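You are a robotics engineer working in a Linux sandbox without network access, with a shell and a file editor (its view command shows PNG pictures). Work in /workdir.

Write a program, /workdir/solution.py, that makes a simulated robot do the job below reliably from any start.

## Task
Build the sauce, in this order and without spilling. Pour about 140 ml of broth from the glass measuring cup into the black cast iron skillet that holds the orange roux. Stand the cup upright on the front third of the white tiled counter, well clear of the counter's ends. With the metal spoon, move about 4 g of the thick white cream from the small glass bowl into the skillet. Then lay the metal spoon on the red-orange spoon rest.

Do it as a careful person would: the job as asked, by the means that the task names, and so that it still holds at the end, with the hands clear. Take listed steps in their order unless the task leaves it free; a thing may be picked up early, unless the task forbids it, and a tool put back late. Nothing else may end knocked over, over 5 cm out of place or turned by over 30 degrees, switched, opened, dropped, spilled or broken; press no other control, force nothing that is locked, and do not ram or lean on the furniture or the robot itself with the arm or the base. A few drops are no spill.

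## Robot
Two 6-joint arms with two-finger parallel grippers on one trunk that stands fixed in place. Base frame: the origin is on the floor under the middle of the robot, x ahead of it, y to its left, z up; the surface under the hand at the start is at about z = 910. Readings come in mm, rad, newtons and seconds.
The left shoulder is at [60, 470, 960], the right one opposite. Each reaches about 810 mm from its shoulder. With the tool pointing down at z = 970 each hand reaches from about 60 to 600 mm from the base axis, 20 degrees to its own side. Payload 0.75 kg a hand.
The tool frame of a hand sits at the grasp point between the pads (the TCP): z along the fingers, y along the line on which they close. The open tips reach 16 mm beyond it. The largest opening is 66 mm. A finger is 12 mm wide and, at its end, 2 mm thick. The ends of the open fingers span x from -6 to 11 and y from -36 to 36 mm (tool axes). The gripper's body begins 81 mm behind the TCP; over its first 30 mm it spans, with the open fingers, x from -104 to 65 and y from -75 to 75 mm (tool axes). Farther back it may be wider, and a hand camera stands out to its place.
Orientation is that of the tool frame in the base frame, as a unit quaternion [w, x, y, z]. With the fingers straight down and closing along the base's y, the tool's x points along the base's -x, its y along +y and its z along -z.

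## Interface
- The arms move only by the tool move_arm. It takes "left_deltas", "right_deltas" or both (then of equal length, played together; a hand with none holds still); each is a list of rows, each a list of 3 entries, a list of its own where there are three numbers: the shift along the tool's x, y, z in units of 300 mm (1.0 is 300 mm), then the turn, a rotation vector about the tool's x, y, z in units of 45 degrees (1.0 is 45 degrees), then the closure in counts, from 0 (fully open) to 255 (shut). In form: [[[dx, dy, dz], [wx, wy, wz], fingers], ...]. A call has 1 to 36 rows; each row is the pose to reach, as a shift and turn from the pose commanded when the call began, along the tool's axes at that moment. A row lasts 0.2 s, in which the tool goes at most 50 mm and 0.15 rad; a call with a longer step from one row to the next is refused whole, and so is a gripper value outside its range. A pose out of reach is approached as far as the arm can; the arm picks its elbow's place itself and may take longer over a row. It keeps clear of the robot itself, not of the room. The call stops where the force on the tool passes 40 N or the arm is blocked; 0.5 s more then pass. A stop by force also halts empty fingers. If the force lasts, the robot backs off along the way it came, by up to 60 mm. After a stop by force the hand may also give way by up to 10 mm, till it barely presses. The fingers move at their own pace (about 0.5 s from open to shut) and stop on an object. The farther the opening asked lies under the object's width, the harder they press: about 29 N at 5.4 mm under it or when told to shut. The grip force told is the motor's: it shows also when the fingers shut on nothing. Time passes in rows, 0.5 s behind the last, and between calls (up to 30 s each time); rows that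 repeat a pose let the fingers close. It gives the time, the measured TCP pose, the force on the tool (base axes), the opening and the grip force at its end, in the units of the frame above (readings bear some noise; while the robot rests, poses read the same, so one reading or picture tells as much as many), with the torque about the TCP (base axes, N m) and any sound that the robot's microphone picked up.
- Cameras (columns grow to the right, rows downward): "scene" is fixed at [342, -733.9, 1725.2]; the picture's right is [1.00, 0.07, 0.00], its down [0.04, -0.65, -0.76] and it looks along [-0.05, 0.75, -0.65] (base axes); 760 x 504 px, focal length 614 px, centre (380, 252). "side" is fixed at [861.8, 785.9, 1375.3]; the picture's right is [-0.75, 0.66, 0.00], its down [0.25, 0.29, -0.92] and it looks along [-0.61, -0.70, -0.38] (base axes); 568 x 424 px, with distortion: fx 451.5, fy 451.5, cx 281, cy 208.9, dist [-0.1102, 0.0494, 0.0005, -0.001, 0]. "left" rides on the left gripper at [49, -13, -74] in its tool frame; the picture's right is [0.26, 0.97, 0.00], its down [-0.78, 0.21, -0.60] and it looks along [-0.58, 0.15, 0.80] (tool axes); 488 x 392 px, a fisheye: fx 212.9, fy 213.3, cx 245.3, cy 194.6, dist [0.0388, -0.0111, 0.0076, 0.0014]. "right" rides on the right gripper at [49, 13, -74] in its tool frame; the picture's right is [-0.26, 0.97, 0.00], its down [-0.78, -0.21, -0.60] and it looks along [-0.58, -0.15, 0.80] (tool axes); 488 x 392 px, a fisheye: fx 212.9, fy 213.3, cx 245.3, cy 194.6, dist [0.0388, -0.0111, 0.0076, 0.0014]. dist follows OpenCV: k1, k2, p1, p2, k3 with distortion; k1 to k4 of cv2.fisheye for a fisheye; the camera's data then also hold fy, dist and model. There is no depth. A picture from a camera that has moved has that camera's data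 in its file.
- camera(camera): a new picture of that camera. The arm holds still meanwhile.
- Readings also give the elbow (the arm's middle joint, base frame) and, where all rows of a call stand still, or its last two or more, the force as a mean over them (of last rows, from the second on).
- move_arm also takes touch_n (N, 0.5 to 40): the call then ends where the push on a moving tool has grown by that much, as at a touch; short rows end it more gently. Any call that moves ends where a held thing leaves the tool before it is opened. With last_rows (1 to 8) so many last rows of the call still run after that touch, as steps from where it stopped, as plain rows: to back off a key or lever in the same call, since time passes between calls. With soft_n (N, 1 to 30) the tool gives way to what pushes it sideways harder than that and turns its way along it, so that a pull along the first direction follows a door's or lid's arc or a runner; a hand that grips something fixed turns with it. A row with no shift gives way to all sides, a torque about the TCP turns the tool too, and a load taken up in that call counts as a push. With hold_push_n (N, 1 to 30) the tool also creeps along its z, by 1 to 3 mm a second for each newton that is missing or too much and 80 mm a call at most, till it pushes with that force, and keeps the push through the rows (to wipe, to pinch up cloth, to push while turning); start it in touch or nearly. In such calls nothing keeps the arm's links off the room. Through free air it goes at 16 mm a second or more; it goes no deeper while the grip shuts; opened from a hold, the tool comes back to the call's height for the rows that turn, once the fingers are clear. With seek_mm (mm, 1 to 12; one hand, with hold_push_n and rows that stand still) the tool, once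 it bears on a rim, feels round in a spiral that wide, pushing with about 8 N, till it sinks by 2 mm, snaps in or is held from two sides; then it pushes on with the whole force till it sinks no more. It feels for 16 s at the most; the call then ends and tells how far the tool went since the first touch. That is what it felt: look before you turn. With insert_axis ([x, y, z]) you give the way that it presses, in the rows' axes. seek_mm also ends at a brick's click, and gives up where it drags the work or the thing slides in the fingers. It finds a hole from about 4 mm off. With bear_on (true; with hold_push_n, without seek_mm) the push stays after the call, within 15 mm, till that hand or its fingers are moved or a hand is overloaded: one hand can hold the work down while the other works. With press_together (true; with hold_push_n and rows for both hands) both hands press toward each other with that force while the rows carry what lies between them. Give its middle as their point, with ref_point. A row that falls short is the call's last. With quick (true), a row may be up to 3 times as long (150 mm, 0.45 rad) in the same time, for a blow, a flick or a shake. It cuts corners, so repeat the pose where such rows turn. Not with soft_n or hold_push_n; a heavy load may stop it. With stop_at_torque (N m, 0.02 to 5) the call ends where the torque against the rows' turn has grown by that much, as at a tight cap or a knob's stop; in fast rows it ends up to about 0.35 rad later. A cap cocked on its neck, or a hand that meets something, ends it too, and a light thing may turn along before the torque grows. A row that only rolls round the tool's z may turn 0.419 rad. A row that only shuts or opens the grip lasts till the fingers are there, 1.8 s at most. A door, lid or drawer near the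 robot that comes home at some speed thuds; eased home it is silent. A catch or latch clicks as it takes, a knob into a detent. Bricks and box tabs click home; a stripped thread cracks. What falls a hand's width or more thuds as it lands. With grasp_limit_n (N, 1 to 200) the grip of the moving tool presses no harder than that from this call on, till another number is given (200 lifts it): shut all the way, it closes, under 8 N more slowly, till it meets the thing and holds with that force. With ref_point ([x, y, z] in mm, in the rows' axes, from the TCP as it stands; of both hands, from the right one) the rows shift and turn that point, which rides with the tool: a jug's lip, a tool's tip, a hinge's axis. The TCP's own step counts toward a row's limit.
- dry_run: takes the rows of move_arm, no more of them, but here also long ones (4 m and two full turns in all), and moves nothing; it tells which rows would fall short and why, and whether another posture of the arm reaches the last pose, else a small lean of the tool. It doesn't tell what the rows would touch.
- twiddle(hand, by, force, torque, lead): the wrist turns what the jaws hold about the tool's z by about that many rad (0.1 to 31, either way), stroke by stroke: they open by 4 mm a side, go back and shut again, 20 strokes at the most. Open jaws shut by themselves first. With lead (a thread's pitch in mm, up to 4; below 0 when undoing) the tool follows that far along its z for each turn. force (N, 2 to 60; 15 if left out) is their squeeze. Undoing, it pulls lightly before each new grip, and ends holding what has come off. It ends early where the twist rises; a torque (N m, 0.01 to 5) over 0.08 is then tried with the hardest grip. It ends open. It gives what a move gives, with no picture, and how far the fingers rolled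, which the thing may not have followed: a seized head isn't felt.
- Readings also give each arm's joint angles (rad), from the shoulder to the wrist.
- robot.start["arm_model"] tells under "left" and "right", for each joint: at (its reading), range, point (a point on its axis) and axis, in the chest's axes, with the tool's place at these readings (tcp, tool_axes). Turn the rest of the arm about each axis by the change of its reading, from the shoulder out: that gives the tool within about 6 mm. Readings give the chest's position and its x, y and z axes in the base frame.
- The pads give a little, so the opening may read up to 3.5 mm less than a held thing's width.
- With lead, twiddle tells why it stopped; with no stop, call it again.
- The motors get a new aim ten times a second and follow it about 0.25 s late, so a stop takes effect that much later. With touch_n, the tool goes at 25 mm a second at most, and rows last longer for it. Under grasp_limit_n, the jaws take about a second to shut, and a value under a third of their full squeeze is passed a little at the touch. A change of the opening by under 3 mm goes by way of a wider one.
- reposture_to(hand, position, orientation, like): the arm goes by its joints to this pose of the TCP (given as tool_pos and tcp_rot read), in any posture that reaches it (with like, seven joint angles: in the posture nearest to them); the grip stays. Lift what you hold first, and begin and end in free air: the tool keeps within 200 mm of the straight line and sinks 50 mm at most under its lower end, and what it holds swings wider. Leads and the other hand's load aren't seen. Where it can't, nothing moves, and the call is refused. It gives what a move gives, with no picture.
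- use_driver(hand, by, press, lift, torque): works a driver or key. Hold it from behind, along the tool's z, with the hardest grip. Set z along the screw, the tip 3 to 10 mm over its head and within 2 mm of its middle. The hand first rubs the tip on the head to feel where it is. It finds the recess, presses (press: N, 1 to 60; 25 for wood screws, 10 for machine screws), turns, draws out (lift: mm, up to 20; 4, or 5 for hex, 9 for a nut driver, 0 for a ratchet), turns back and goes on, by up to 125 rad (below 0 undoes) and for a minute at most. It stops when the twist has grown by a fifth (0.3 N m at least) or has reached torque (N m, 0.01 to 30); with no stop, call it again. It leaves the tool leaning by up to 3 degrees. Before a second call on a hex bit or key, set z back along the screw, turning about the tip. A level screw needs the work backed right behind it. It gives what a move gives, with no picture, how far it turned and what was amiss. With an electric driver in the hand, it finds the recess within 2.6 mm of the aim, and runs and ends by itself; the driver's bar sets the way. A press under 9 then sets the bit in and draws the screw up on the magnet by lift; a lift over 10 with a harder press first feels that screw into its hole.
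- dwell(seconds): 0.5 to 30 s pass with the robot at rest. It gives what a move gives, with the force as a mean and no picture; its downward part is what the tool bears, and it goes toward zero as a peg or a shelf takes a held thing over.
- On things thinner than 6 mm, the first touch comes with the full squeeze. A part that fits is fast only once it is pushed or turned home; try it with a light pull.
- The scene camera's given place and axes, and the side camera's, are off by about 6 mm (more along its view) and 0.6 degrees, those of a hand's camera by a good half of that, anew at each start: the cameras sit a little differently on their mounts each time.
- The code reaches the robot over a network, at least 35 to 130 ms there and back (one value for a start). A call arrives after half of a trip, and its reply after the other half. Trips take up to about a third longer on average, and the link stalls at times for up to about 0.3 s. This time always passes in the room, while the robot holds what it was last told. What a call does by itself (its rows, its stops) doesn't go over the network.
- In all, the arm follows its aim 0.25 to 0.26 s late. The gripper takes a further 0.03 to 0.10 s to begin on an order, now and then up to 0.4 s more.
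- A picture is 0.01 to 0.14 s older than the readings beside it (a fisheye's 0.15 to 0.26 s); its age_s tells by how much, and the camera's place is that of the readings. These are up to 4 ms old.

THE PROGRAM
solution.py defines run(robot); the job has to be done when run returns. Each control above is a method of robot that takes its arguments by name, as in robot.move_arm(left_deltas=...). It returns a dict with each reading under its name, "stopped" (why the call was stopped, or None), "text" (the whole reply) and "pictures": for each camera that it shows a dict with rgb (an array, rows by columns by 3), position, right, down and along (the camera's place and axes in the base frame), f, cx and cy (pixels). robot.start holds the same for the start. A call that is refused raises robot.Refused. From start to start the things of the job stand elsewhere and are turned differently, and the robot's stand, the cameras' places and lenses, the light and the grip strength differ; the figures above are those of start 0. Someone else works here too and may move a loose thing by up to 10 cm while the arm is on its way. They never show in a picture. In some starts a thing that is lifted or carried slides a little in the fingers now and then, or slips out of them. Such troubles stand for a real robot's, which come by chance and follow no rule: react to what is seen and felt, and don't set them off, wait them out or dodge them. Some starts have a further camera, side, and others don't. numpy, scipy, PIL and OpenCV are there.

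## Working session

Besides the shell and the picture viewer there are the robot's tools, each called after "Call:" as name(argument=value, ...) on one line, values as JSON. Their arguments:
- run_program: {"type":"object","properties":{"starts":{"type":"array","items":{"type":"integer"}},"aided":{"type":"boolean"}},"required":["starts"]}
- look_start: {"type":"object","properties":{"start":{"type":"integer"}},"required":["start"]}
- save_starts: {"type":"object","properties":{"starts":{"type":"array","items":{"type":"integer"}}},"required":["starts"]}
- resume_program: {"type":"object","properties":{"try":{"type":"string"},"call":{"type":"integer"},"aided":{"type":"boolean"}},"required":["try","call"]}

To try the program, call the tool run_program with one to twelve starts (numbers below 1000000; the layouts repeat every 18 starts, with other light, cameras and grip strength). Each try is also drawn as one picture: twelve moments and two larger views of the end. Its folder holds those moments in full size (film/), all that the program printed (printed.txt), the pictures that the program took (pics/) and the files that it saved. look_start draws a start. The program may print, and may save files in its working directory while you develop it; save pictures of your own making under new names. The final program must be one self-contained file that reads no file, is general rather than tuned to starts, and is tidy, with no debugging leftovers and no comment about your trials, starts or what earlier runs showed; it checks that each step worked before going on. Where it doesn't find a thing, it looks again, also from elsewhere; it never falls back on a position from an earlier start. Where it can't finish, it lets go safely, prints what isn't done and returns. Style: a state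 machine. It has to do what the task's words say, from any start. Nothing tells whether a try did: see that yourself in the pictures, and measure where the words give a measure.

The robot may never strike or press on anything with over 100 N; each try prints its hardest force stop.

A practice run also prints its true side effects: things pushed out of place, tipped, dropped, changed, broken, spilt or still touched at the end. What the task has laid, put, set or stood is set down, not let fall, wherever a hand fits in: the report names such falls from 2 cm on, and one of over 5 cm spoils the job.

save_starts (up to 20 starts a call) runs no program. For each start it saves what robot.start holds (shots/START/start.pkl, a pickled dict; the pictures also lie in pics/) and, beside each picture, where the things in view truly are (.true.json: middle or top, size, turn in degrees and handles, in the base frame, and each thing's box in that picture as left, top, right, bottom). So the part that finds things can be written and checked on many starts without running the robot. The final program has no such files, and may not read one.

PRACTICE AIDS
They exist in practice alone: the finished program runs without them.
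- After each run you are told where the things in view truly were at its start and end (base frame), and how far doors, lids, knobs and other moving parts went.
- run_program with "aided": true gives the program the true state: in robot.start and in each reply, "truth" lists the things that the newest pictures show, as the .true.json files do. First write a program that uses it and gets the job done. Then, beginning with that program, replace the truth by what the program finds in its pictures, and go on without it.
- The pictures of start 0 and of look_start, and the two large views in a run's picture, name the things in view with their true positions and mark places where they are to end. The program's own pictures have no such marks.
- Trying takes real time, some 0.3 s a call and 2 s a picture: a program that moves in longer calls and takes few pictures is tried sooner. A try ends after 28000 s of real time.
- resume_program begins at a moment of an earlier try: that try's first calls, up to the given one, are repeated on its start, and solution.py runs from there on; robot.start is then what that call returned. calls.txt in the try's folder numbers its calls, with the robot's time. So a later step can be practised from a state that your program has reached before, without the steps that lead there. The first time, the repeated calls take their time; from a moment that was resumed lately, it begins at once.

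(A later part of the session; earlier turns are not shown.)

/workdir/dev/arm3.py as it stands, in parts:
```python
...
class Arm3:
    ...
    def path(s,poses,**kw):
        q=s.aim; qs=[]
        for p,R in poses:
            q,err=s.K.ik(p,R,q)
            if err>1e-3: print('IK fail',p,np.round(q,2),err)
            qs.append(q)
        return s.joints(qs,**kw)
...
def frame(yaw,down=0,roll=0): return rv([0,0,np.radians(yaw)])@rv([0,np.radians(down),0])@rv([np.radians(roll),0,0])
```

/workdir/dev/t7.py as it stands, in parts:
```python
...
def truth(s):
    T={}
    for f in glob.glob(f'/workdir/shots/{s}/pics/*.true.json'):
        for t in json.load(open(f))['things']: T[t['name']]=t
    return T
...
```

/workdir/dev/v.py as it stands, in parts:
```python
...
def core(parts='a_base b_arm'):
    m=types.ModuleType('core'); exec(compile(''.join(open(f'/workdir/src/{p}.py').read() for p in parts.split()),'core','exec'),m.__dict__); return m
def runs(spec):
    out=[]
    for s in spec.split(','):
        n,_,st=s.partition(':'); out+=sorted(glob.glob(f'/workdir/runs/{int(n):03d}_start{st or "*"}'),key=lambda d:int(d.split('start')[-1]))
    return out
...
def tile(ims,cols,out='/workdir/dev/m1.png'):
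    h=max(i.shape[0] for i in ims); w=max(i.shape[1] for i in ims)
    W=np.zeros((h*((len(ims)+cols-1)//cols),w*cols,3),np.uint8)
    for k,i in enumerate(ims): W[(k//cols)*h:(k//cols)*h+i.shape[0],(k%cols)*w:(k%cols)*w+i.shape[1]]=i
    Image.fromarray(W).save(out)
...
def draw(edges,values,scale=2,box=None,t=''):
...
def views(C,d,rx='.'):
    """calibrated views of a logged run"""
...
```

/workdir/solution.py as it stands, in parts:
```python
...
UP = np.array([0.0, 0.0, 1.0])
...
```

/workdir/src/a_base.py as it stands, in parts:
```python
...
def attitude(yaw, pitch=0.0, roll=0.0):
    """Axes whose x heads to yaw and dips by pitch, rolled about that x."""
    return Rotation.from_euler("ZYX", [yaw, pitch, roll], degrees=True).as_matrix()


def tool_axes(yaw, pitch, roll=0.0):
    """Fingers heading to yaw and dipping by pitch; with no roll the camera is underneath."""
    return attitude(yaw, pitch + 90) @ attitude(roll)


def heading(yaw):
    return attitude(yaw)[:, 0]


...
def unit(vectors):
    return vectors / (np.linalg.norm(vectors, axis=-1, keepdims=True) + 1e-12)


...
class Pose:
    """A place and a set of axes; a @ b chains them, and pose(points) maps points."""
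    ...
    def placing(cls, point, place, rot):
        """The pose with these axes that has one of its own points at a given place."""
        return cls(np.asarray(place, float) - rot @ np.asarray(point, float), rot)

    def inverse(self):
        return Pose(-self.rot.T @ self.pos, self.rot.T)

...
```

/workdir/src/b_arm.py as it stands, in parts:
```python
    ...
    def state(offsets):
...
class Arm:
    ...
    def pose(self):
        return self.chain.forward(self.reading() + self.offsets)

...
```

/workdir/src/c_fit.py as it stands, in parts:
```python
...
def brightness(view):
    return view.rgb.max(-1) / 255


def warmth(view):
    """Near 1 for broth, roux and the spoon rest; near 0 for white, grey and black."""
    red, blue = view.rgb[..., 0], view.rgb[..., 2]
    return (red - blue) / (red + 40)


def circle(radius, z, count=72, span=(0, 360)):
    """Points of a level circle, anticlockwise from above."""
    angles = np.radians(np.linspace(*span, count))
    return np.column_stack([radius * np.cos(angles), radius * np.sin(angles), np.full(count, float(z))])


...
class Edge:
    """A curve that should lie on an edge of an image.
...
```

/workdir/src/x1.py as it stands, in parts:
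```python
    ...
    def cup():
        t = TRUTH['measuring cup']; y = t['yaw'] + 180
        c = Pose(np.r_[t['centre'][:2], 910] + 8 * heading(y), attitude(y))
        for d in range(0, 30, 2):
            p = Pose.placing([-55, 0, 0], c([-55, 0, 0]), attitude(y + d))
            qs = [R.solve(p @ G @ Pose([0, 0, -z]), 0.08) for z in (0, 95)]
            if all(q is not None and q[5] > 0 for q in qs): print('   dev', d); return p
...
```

View /workdir/dev/m1.png

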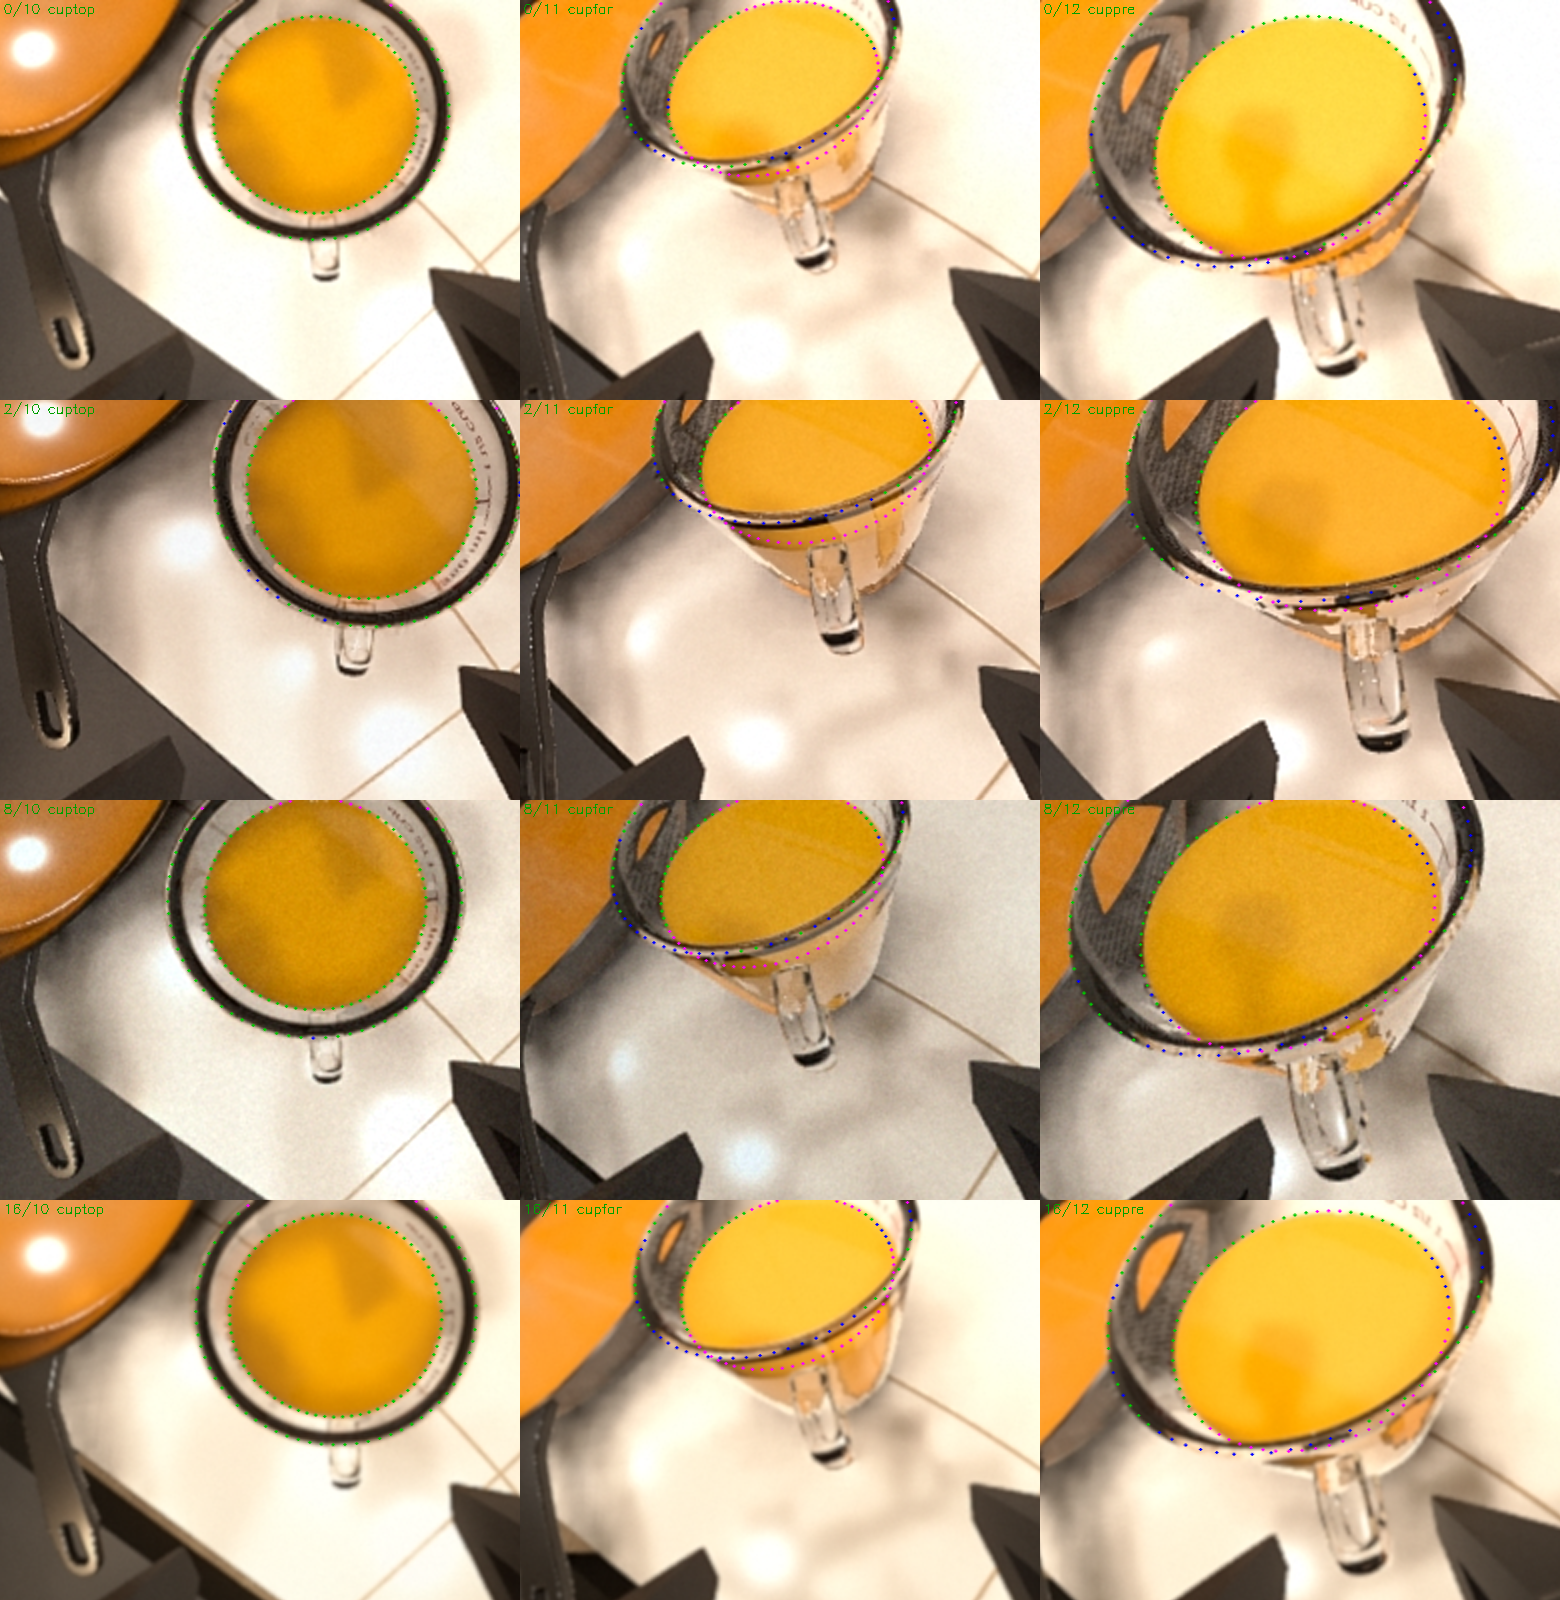

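```bash
cd /workdir; cat > dev/cupm2.py <<'E'
import sys; sys.path.insert(0,'/workdir/dev')
from v import *
C=core('a_base c_fit b_arm'); ims=[]
def mouth(v,P,p,r):
    cam=P.inverse()(v.pose.pos); q=p+(cam-p)*((97-p[:,2])/(cam[2]-p[:,2]))[:,None]; return np.hypot(q[:,0],q[:,1])<r
for d in runs('23'):
    V=views(C,d,'cup(top|pre|at)$'); t=V[0].truth['measuring cup']; c=np.r_[t['centre'][:2],910]+8*C.heading(45)
    P=lambda x:C.Pose(c+x[:3],C.attitude(45))
    def broth(v,P,lv=73.2):
        B=C.circle(41.4,lv,90); return C.Edge(v,C.warmth(v),lambda x:P(x)(B),-1,.1,lambda x:mouth(v,P(x),B,41.5))
    x=np.zeros(3)
    for v in V:
        if 'at' in v.name: x=v.tool([5,0,16])+36*C.heading(45)-c; x[2]=0
        f=C.Fit([broth(v,P)],x,[10,10,4],(30,20,14,10,7,5,3,2,2)); x=f.values; Q=P(x)
        inner=C.Edge(v,C.brightness(v),lambda y:Q(C.circle(y[0],y[1],80,(40,320))),-1,.08); outer=C.Edge(v,C.brightness(v),lambda y:Q(C.circle(y[0],y[1],80,(40,320))),1,.08)
        a=C.Fit([inner],[44,97],[1,1],(8,5,3,2,2)); b=C.Fit([outer],[47.8,97],[1,1],(8,5,3,2,2))
        print(v.name,x,np.array(f.support),'inner',a.values,np.array(a.support),'outer',b.values,np.array(b.support),'tip in cup',Q.inverse()(v.tool([5.3,0,16])))
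        if 'top' not in v.name:
            e=[broth(v,lambda _:Q),C.Edge(v,inner.image,lambda _:inner.curve(a.values),-1,.08),C.Edge(v,inner.image,lambda _:outer.curve(b.values),1,.08)]
            ims.append(draw(e,x,2,(30,0,450,200),v.name))
tile(ims,2)
E
python dev/cupm2.py
```

```text
0/10 cuptop [-4.95  7.85  0.1 ] [1.] inner [43.26 96.69] [1.] outer [47.74 96.66] [1.] tip in cup [-53.15   5.36 157.52]
0/12 cuppre [-5.28  6.75  1.15] [1.] inner [44.27 95.03] [0.51] outer [46.99 97.75] [0.55] tip in cup [-59.04  -5.85  75.53]
0/13 cupat [ 8.47 14.6   0.98] [1.] inner [45.4  96.18] [0.35] outer [47.4  98.01] [0.59] tip in cup [-45.75  -0.37  35.11]
2/10 cuptop [10.42  5.3   0.08] [1.] inner [42.94 97.09] [0.87] outer [47.4  97.39] [0.87] tip in cup [-58.1   14.9  151.75]
2/12 cuppre [10.42  3.14  0.89] [1.] inner [43.93 94.64] [0.54] outer [47.06 97.93] [0.52] tip in cup [-66.47   5.51  75.73]
2/13 cupat [15.04 10.64  0.04] [0.84] inner [43.97 96.35] [0.19] outer [47.28 98.28] [0.59] tip in cup [-46.61   3.23  35.38]
8/10 cuptop [0.2  6.23 1.77] [1.] inner [42.99 97.06] [1.] outer [47.82 96.5 ] [1.] tip in cup [-52.38   5.13 155.18]
8/12 cuppre [0.5  4.95 2.79] [1.] inner [45.22 97.01] [0.54] outer [47.11 97.75] [0.56] tip in cup [-60.02  -5.38  76.14]
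8/13 cupat [12.2  10.76  0.22] [0.85] inner [43.76 96.68] [0.12] outer [48.   98.74] [0.34] tip in cup [-46.83  -2.51  35.57]
16/10 cuptop [ 2.24 12.12 -1.39] [1.] inner [43.38 97.07] [1.] outer [47.9  96.63] [1.] tip in cup [-54.78   8.56 157.72]
16/12 cuppre [0.93 9.74 0.89] [0.86] inner [43.4  95.94] [0.52] outer [46.37 98.16] [0.48] tip in cup [-62.66  -1.92  76.57]
16/13 cupat [ 9.47 17.72  1.46] [0.56] inner [43.77 97.29] [0.16] outer [47.53 96.33] [0.39] tip in cup [-46.25  -1.02  33.3 ]
```

View /workdir/dev/m1.png

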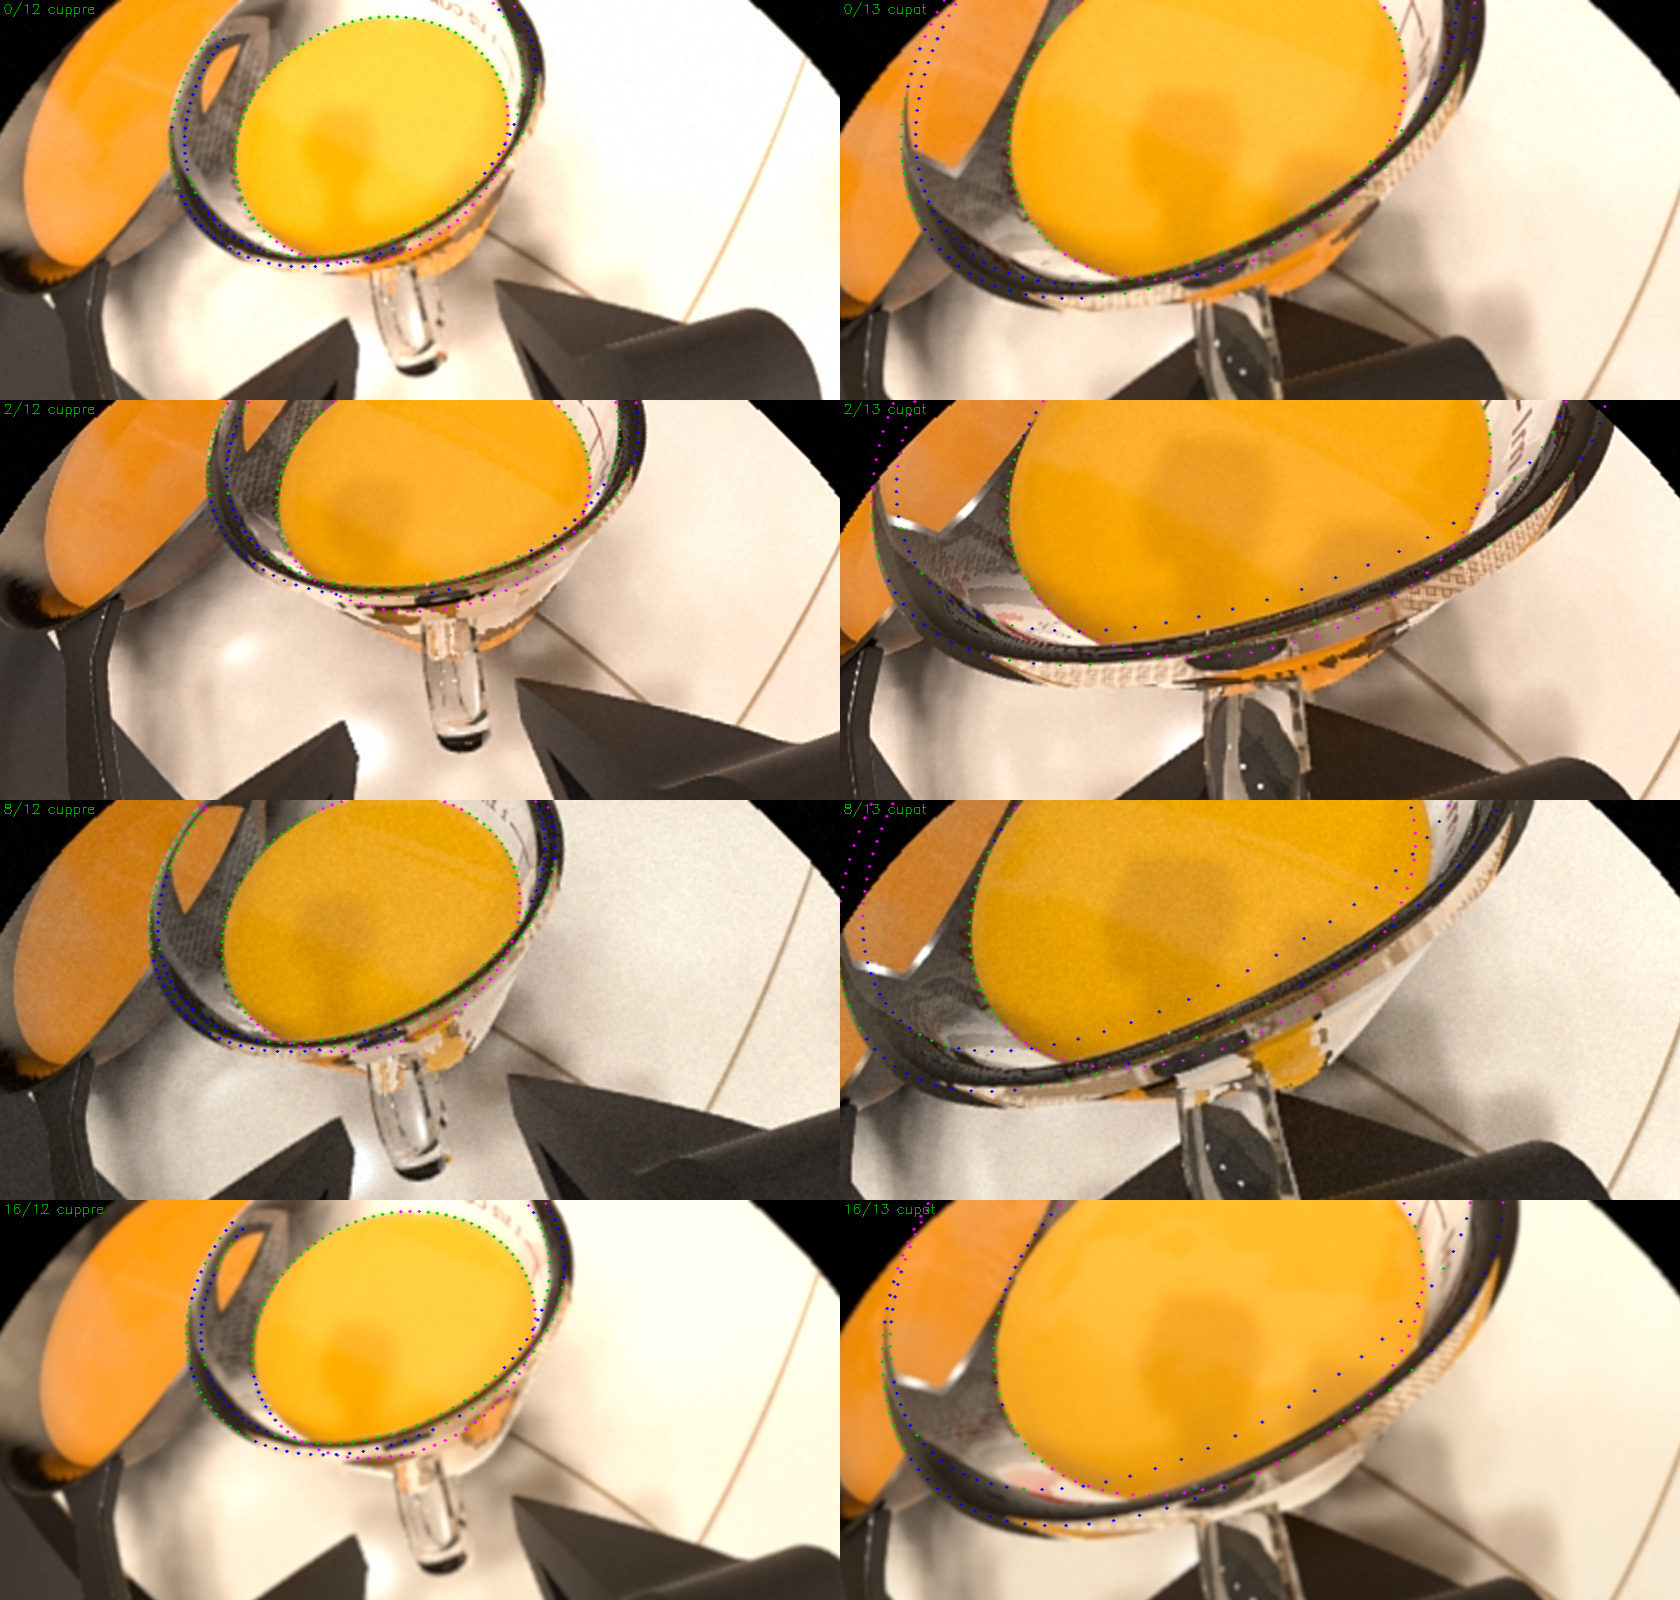

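```bash
cd /workdir; cat > src/d_cup.py <<'E'
# ---------------------------------------------------------------- the cup and its broth
# The cup's frame stands on the middle of its foot, with x toward the spout.

CUP_RIM = (47.8, 96.8)
CUP_BEAD = (45.6, 95.2, 2.3)
CUP_LIP = np.array([56.0, 0.0, 96.0])
CUP_TAPER = 0.108
CUP_PINCH = np.array([-46.3, 0.0, 34.0])


def cup_radius(level):
    return 33.5 + CUP_TAPER * level


def cup_volume(level):
    return np.pi * (cup_radius(level) ** 3 - cup_radius(8) ** 3) / (3000 * CUP_TAPER)


def held_volume(tilt):
    """What the cup can hold when it is tipped toward its spout."""
    slope = np.tan(np.radians(tilt))
    swell = (1 - (CUP_TAPER * slope) ** 2) ** -0.5
    level = CUP_LIP[2] - CUP_LIP[0] * slope
    return cup_volume(level + cup_radius(level) * (swell - 1) / CUP_TAPER)


def tilt_holding(volume):
    tilts = np.linspace(65, 0, 131)
    return float(np.interp(volume, held_volume(tilts), tilts))


def broth_ring(cup, level):
    """Where the broth's surface meets the wall, in the cup's frame."""
    ring, up = circle(1, 0, 90), cup.rot[2]
    drop = ring @ up / up[2]
    radius = cup_radius(level) / (1 + CUP_TAPER * drop)
    return ring * radius[:, None] + np.outer(level - radius * drop, UP)


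def broth_edge(view, state):
    """The edge of the broth, as far as it is seen through the cup's mouth; state(values) is (pose, level)."""
    def ring(values):
        cup, level = state(values)
        return cup(broth_ring(cup, level))

    def shown(values):
        back = state(values)[0].inverse()
        points, eye = back(ring(values)), back(view.pose.pos)
        mouth = points + (eye - points) * ((CUP_RIM[1] - points[:, 2]) / (eye[2] - points[:, 2]))[:, None]
        return np.linalg.norm(mouth[:, :2], axis=1) < 43

    return Edge(view, warmth(view), ring, -1, 0.1, shown)


def bead_edge(view, state, bead=CUP_BEAD):
    """The inner outline of the rim's near side, which is dark against the broth."""
    middle = circle(*bead[:2], 50, (105, 255))
    along = np.cross(UP, middle)

    def outline(values):
        cup = state(values)[0]
        return cup(middle + bead[2] * unit(np.cross(cup.inverse()(view.pose.pos) - middle, along)))

    return Edge(view, brightness(view), outline, -1, 0.1)
E
cat > dev/cupm3.py <<'E'
import sys; sys.path.insert(0,'/workdir/dev')
from v import *
C=core('a_base c_fit b_arm d_cup'); ims=[]
print([(t,round(C.held_volume(t))) for t in(20,25,30,35,40,45,50)],C.cup_volume(73.2))
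for d in runs('23'):
    V=views(C,d,'cup(at|lift|over|tilt|back)$'); v=V[0]
    G=C.Pose.placing(C.FINGERTIP,C.CUP_PINCH,C.tool_axes(0,57,180)); c=v.tool@G.inverse()
    st=lambda x:(C.Pose(c.pos+x[:3],C.attitude(c.yaw)),73.2)
    f=C.Fit([C.broth_edge(v,st)],[0,0,0],[4,4,4],(20,14,10,7,5,3,2,2)); Q=st(f.values)[0]; H=v.tool.inverse()@Q
    e=C.bead_edge(v,st); g=C.Fit([C.Edge(v,C.brightness(v),lambda y:C.bead_edge(v,st,(y[0],y[1],2.3)).curve(f.values),-1,.1)],[45.6,95.2],[2,2],(14,10,7,5,3,2,2))
    print(v.name,Q.inverse()(v.tool(C.FINGERTIP)),np.array(f.support),'bead',g.values,np.array(g.support))
    for v in V:
        st=lambda x:(v.tool@H@C.Pose.placing(C.CUP_PINCH,C.CUP_PINCH+x[:3],C.attitude(0,x[3])),x[4])
        E=[C.broth_edge(v,st),C.bead_edge(v,st,(*g.values,2.3))]
        f=C.Fit(E,[0,0,0,0,73],[.5,2,4,3,5],(14,10,7,5,3,2,2)); print('    ',v.name,f.values,np.array(f.support),round(st(f.values)[0].pitch,1),v.truth['measuring cup']['tilt'])
        if v.e['i'] in(13,15,16): ims.append(draw(E,f.values,1.5,(30,0,450,180),v.name))
tile(ims,3)
E
python dev/cupm3.py
```

```text
[(20, 310), (25, 280), (30, 249), (35, 215), (40, 180), (45, 140), (50, 96)] 294.8329204170444
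0/13 cupat [-45.62   0.39  35.  ] [0.97] bead [46.53 92.14] [0.67]
     0/13 cupat [ 0.01  0.01 -0.27  0.03 73.46] [0.97 0.71] 0.0 0
     0/14 cuplift [ 0.05  0.11 -0.59  0.09 73.65] [0.94 0.65] 2.9 3
     0/15 cupover [-0.16 -0.1  -0.03  0.53 73.07] [0.73 0.47] 0.9 1
     0/16 cuptilt [-0.03 -0.21  0.74  0.09 72.93] [0.68 0.44] 15.3 16
     0/17 cupback [ 0.05  0.29 -0.47  0.39 73.31] [0.5  0.75] 0.1 0
2/13 cupat [-45.92   7.71  35.45] [0.87] bead [46.42 92.85] [0.59]
     2/13 cupat [ 0.01  0.01 -0.05 -0.03 73.21] [0.87 0.59] -0.0 0
     2/14 cuplift [ 0.02  0.15 -0.27  0.04 73.3 ] [0.83 0.53] 2.3 3
     2/15 cupover [-0.1   0.89  0.    0.58 71.96] [0.69 0.4 ] 0.2 1
     2/16 cuptilt [ 0.04  0.03 -0.31  0.43 73.79] [0.75 0.42] 14.9 15
     2/17 cupback [-0.02  0.43 -0.36  0.63 73.3 ] [0.56 0.57] -0.4 0
8/13 cupat [-45.39  -0.75  33.9 ] [0.9] bead [46.3  93.74] [0.5]
     8/13 cupat [ 0.02  0.   -0.19  0.05 73.42] [0.9 0.5] 0.1 0
     8/14 cuplift [ 0.05 -0.21  1.49 -0.4  71.22] [0.77 0.53] 2.0 3
     8/15 cupover [-0.11 -0.24  0.52  0.38 71.51] [1.   0.45] -0.3 1
     8/16 cuptilt [-0.09 -0.46  0.6   0.15 71.81] [0.53 0.24] 14.9 16
     8/17 cupback [-0.   -0.12  0.97  0.24 71.4 ] [0.39 0.59] -0.7 0
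16/13 cupat [-46.04  -1.01  33.1 ] [0.58] bead [46.87 91.22] [0.55]
     16/13 cupat [-0.01 -0.09 -0.48  0.13 73.83] [0.52 0.54] 0.1 0
     16/14 cuplift [-0.07 -0.57 -1.61  1.29 73.43] [0.67 0.6 ] 3.2 3
     16/15 cupover [-0.13  0.37 -0.95  1.08 70.17] [0.65 0.43] 1.2 1
     16/16 cuptilt [-0.21 -0.8   1.99  0.49 69.67] [0.67 0.41] 15.8 16
     16/17 cupback [-0.04 -0.42 -1.57  1.42 73.36] [0.42 0.67] 1.7 1
```

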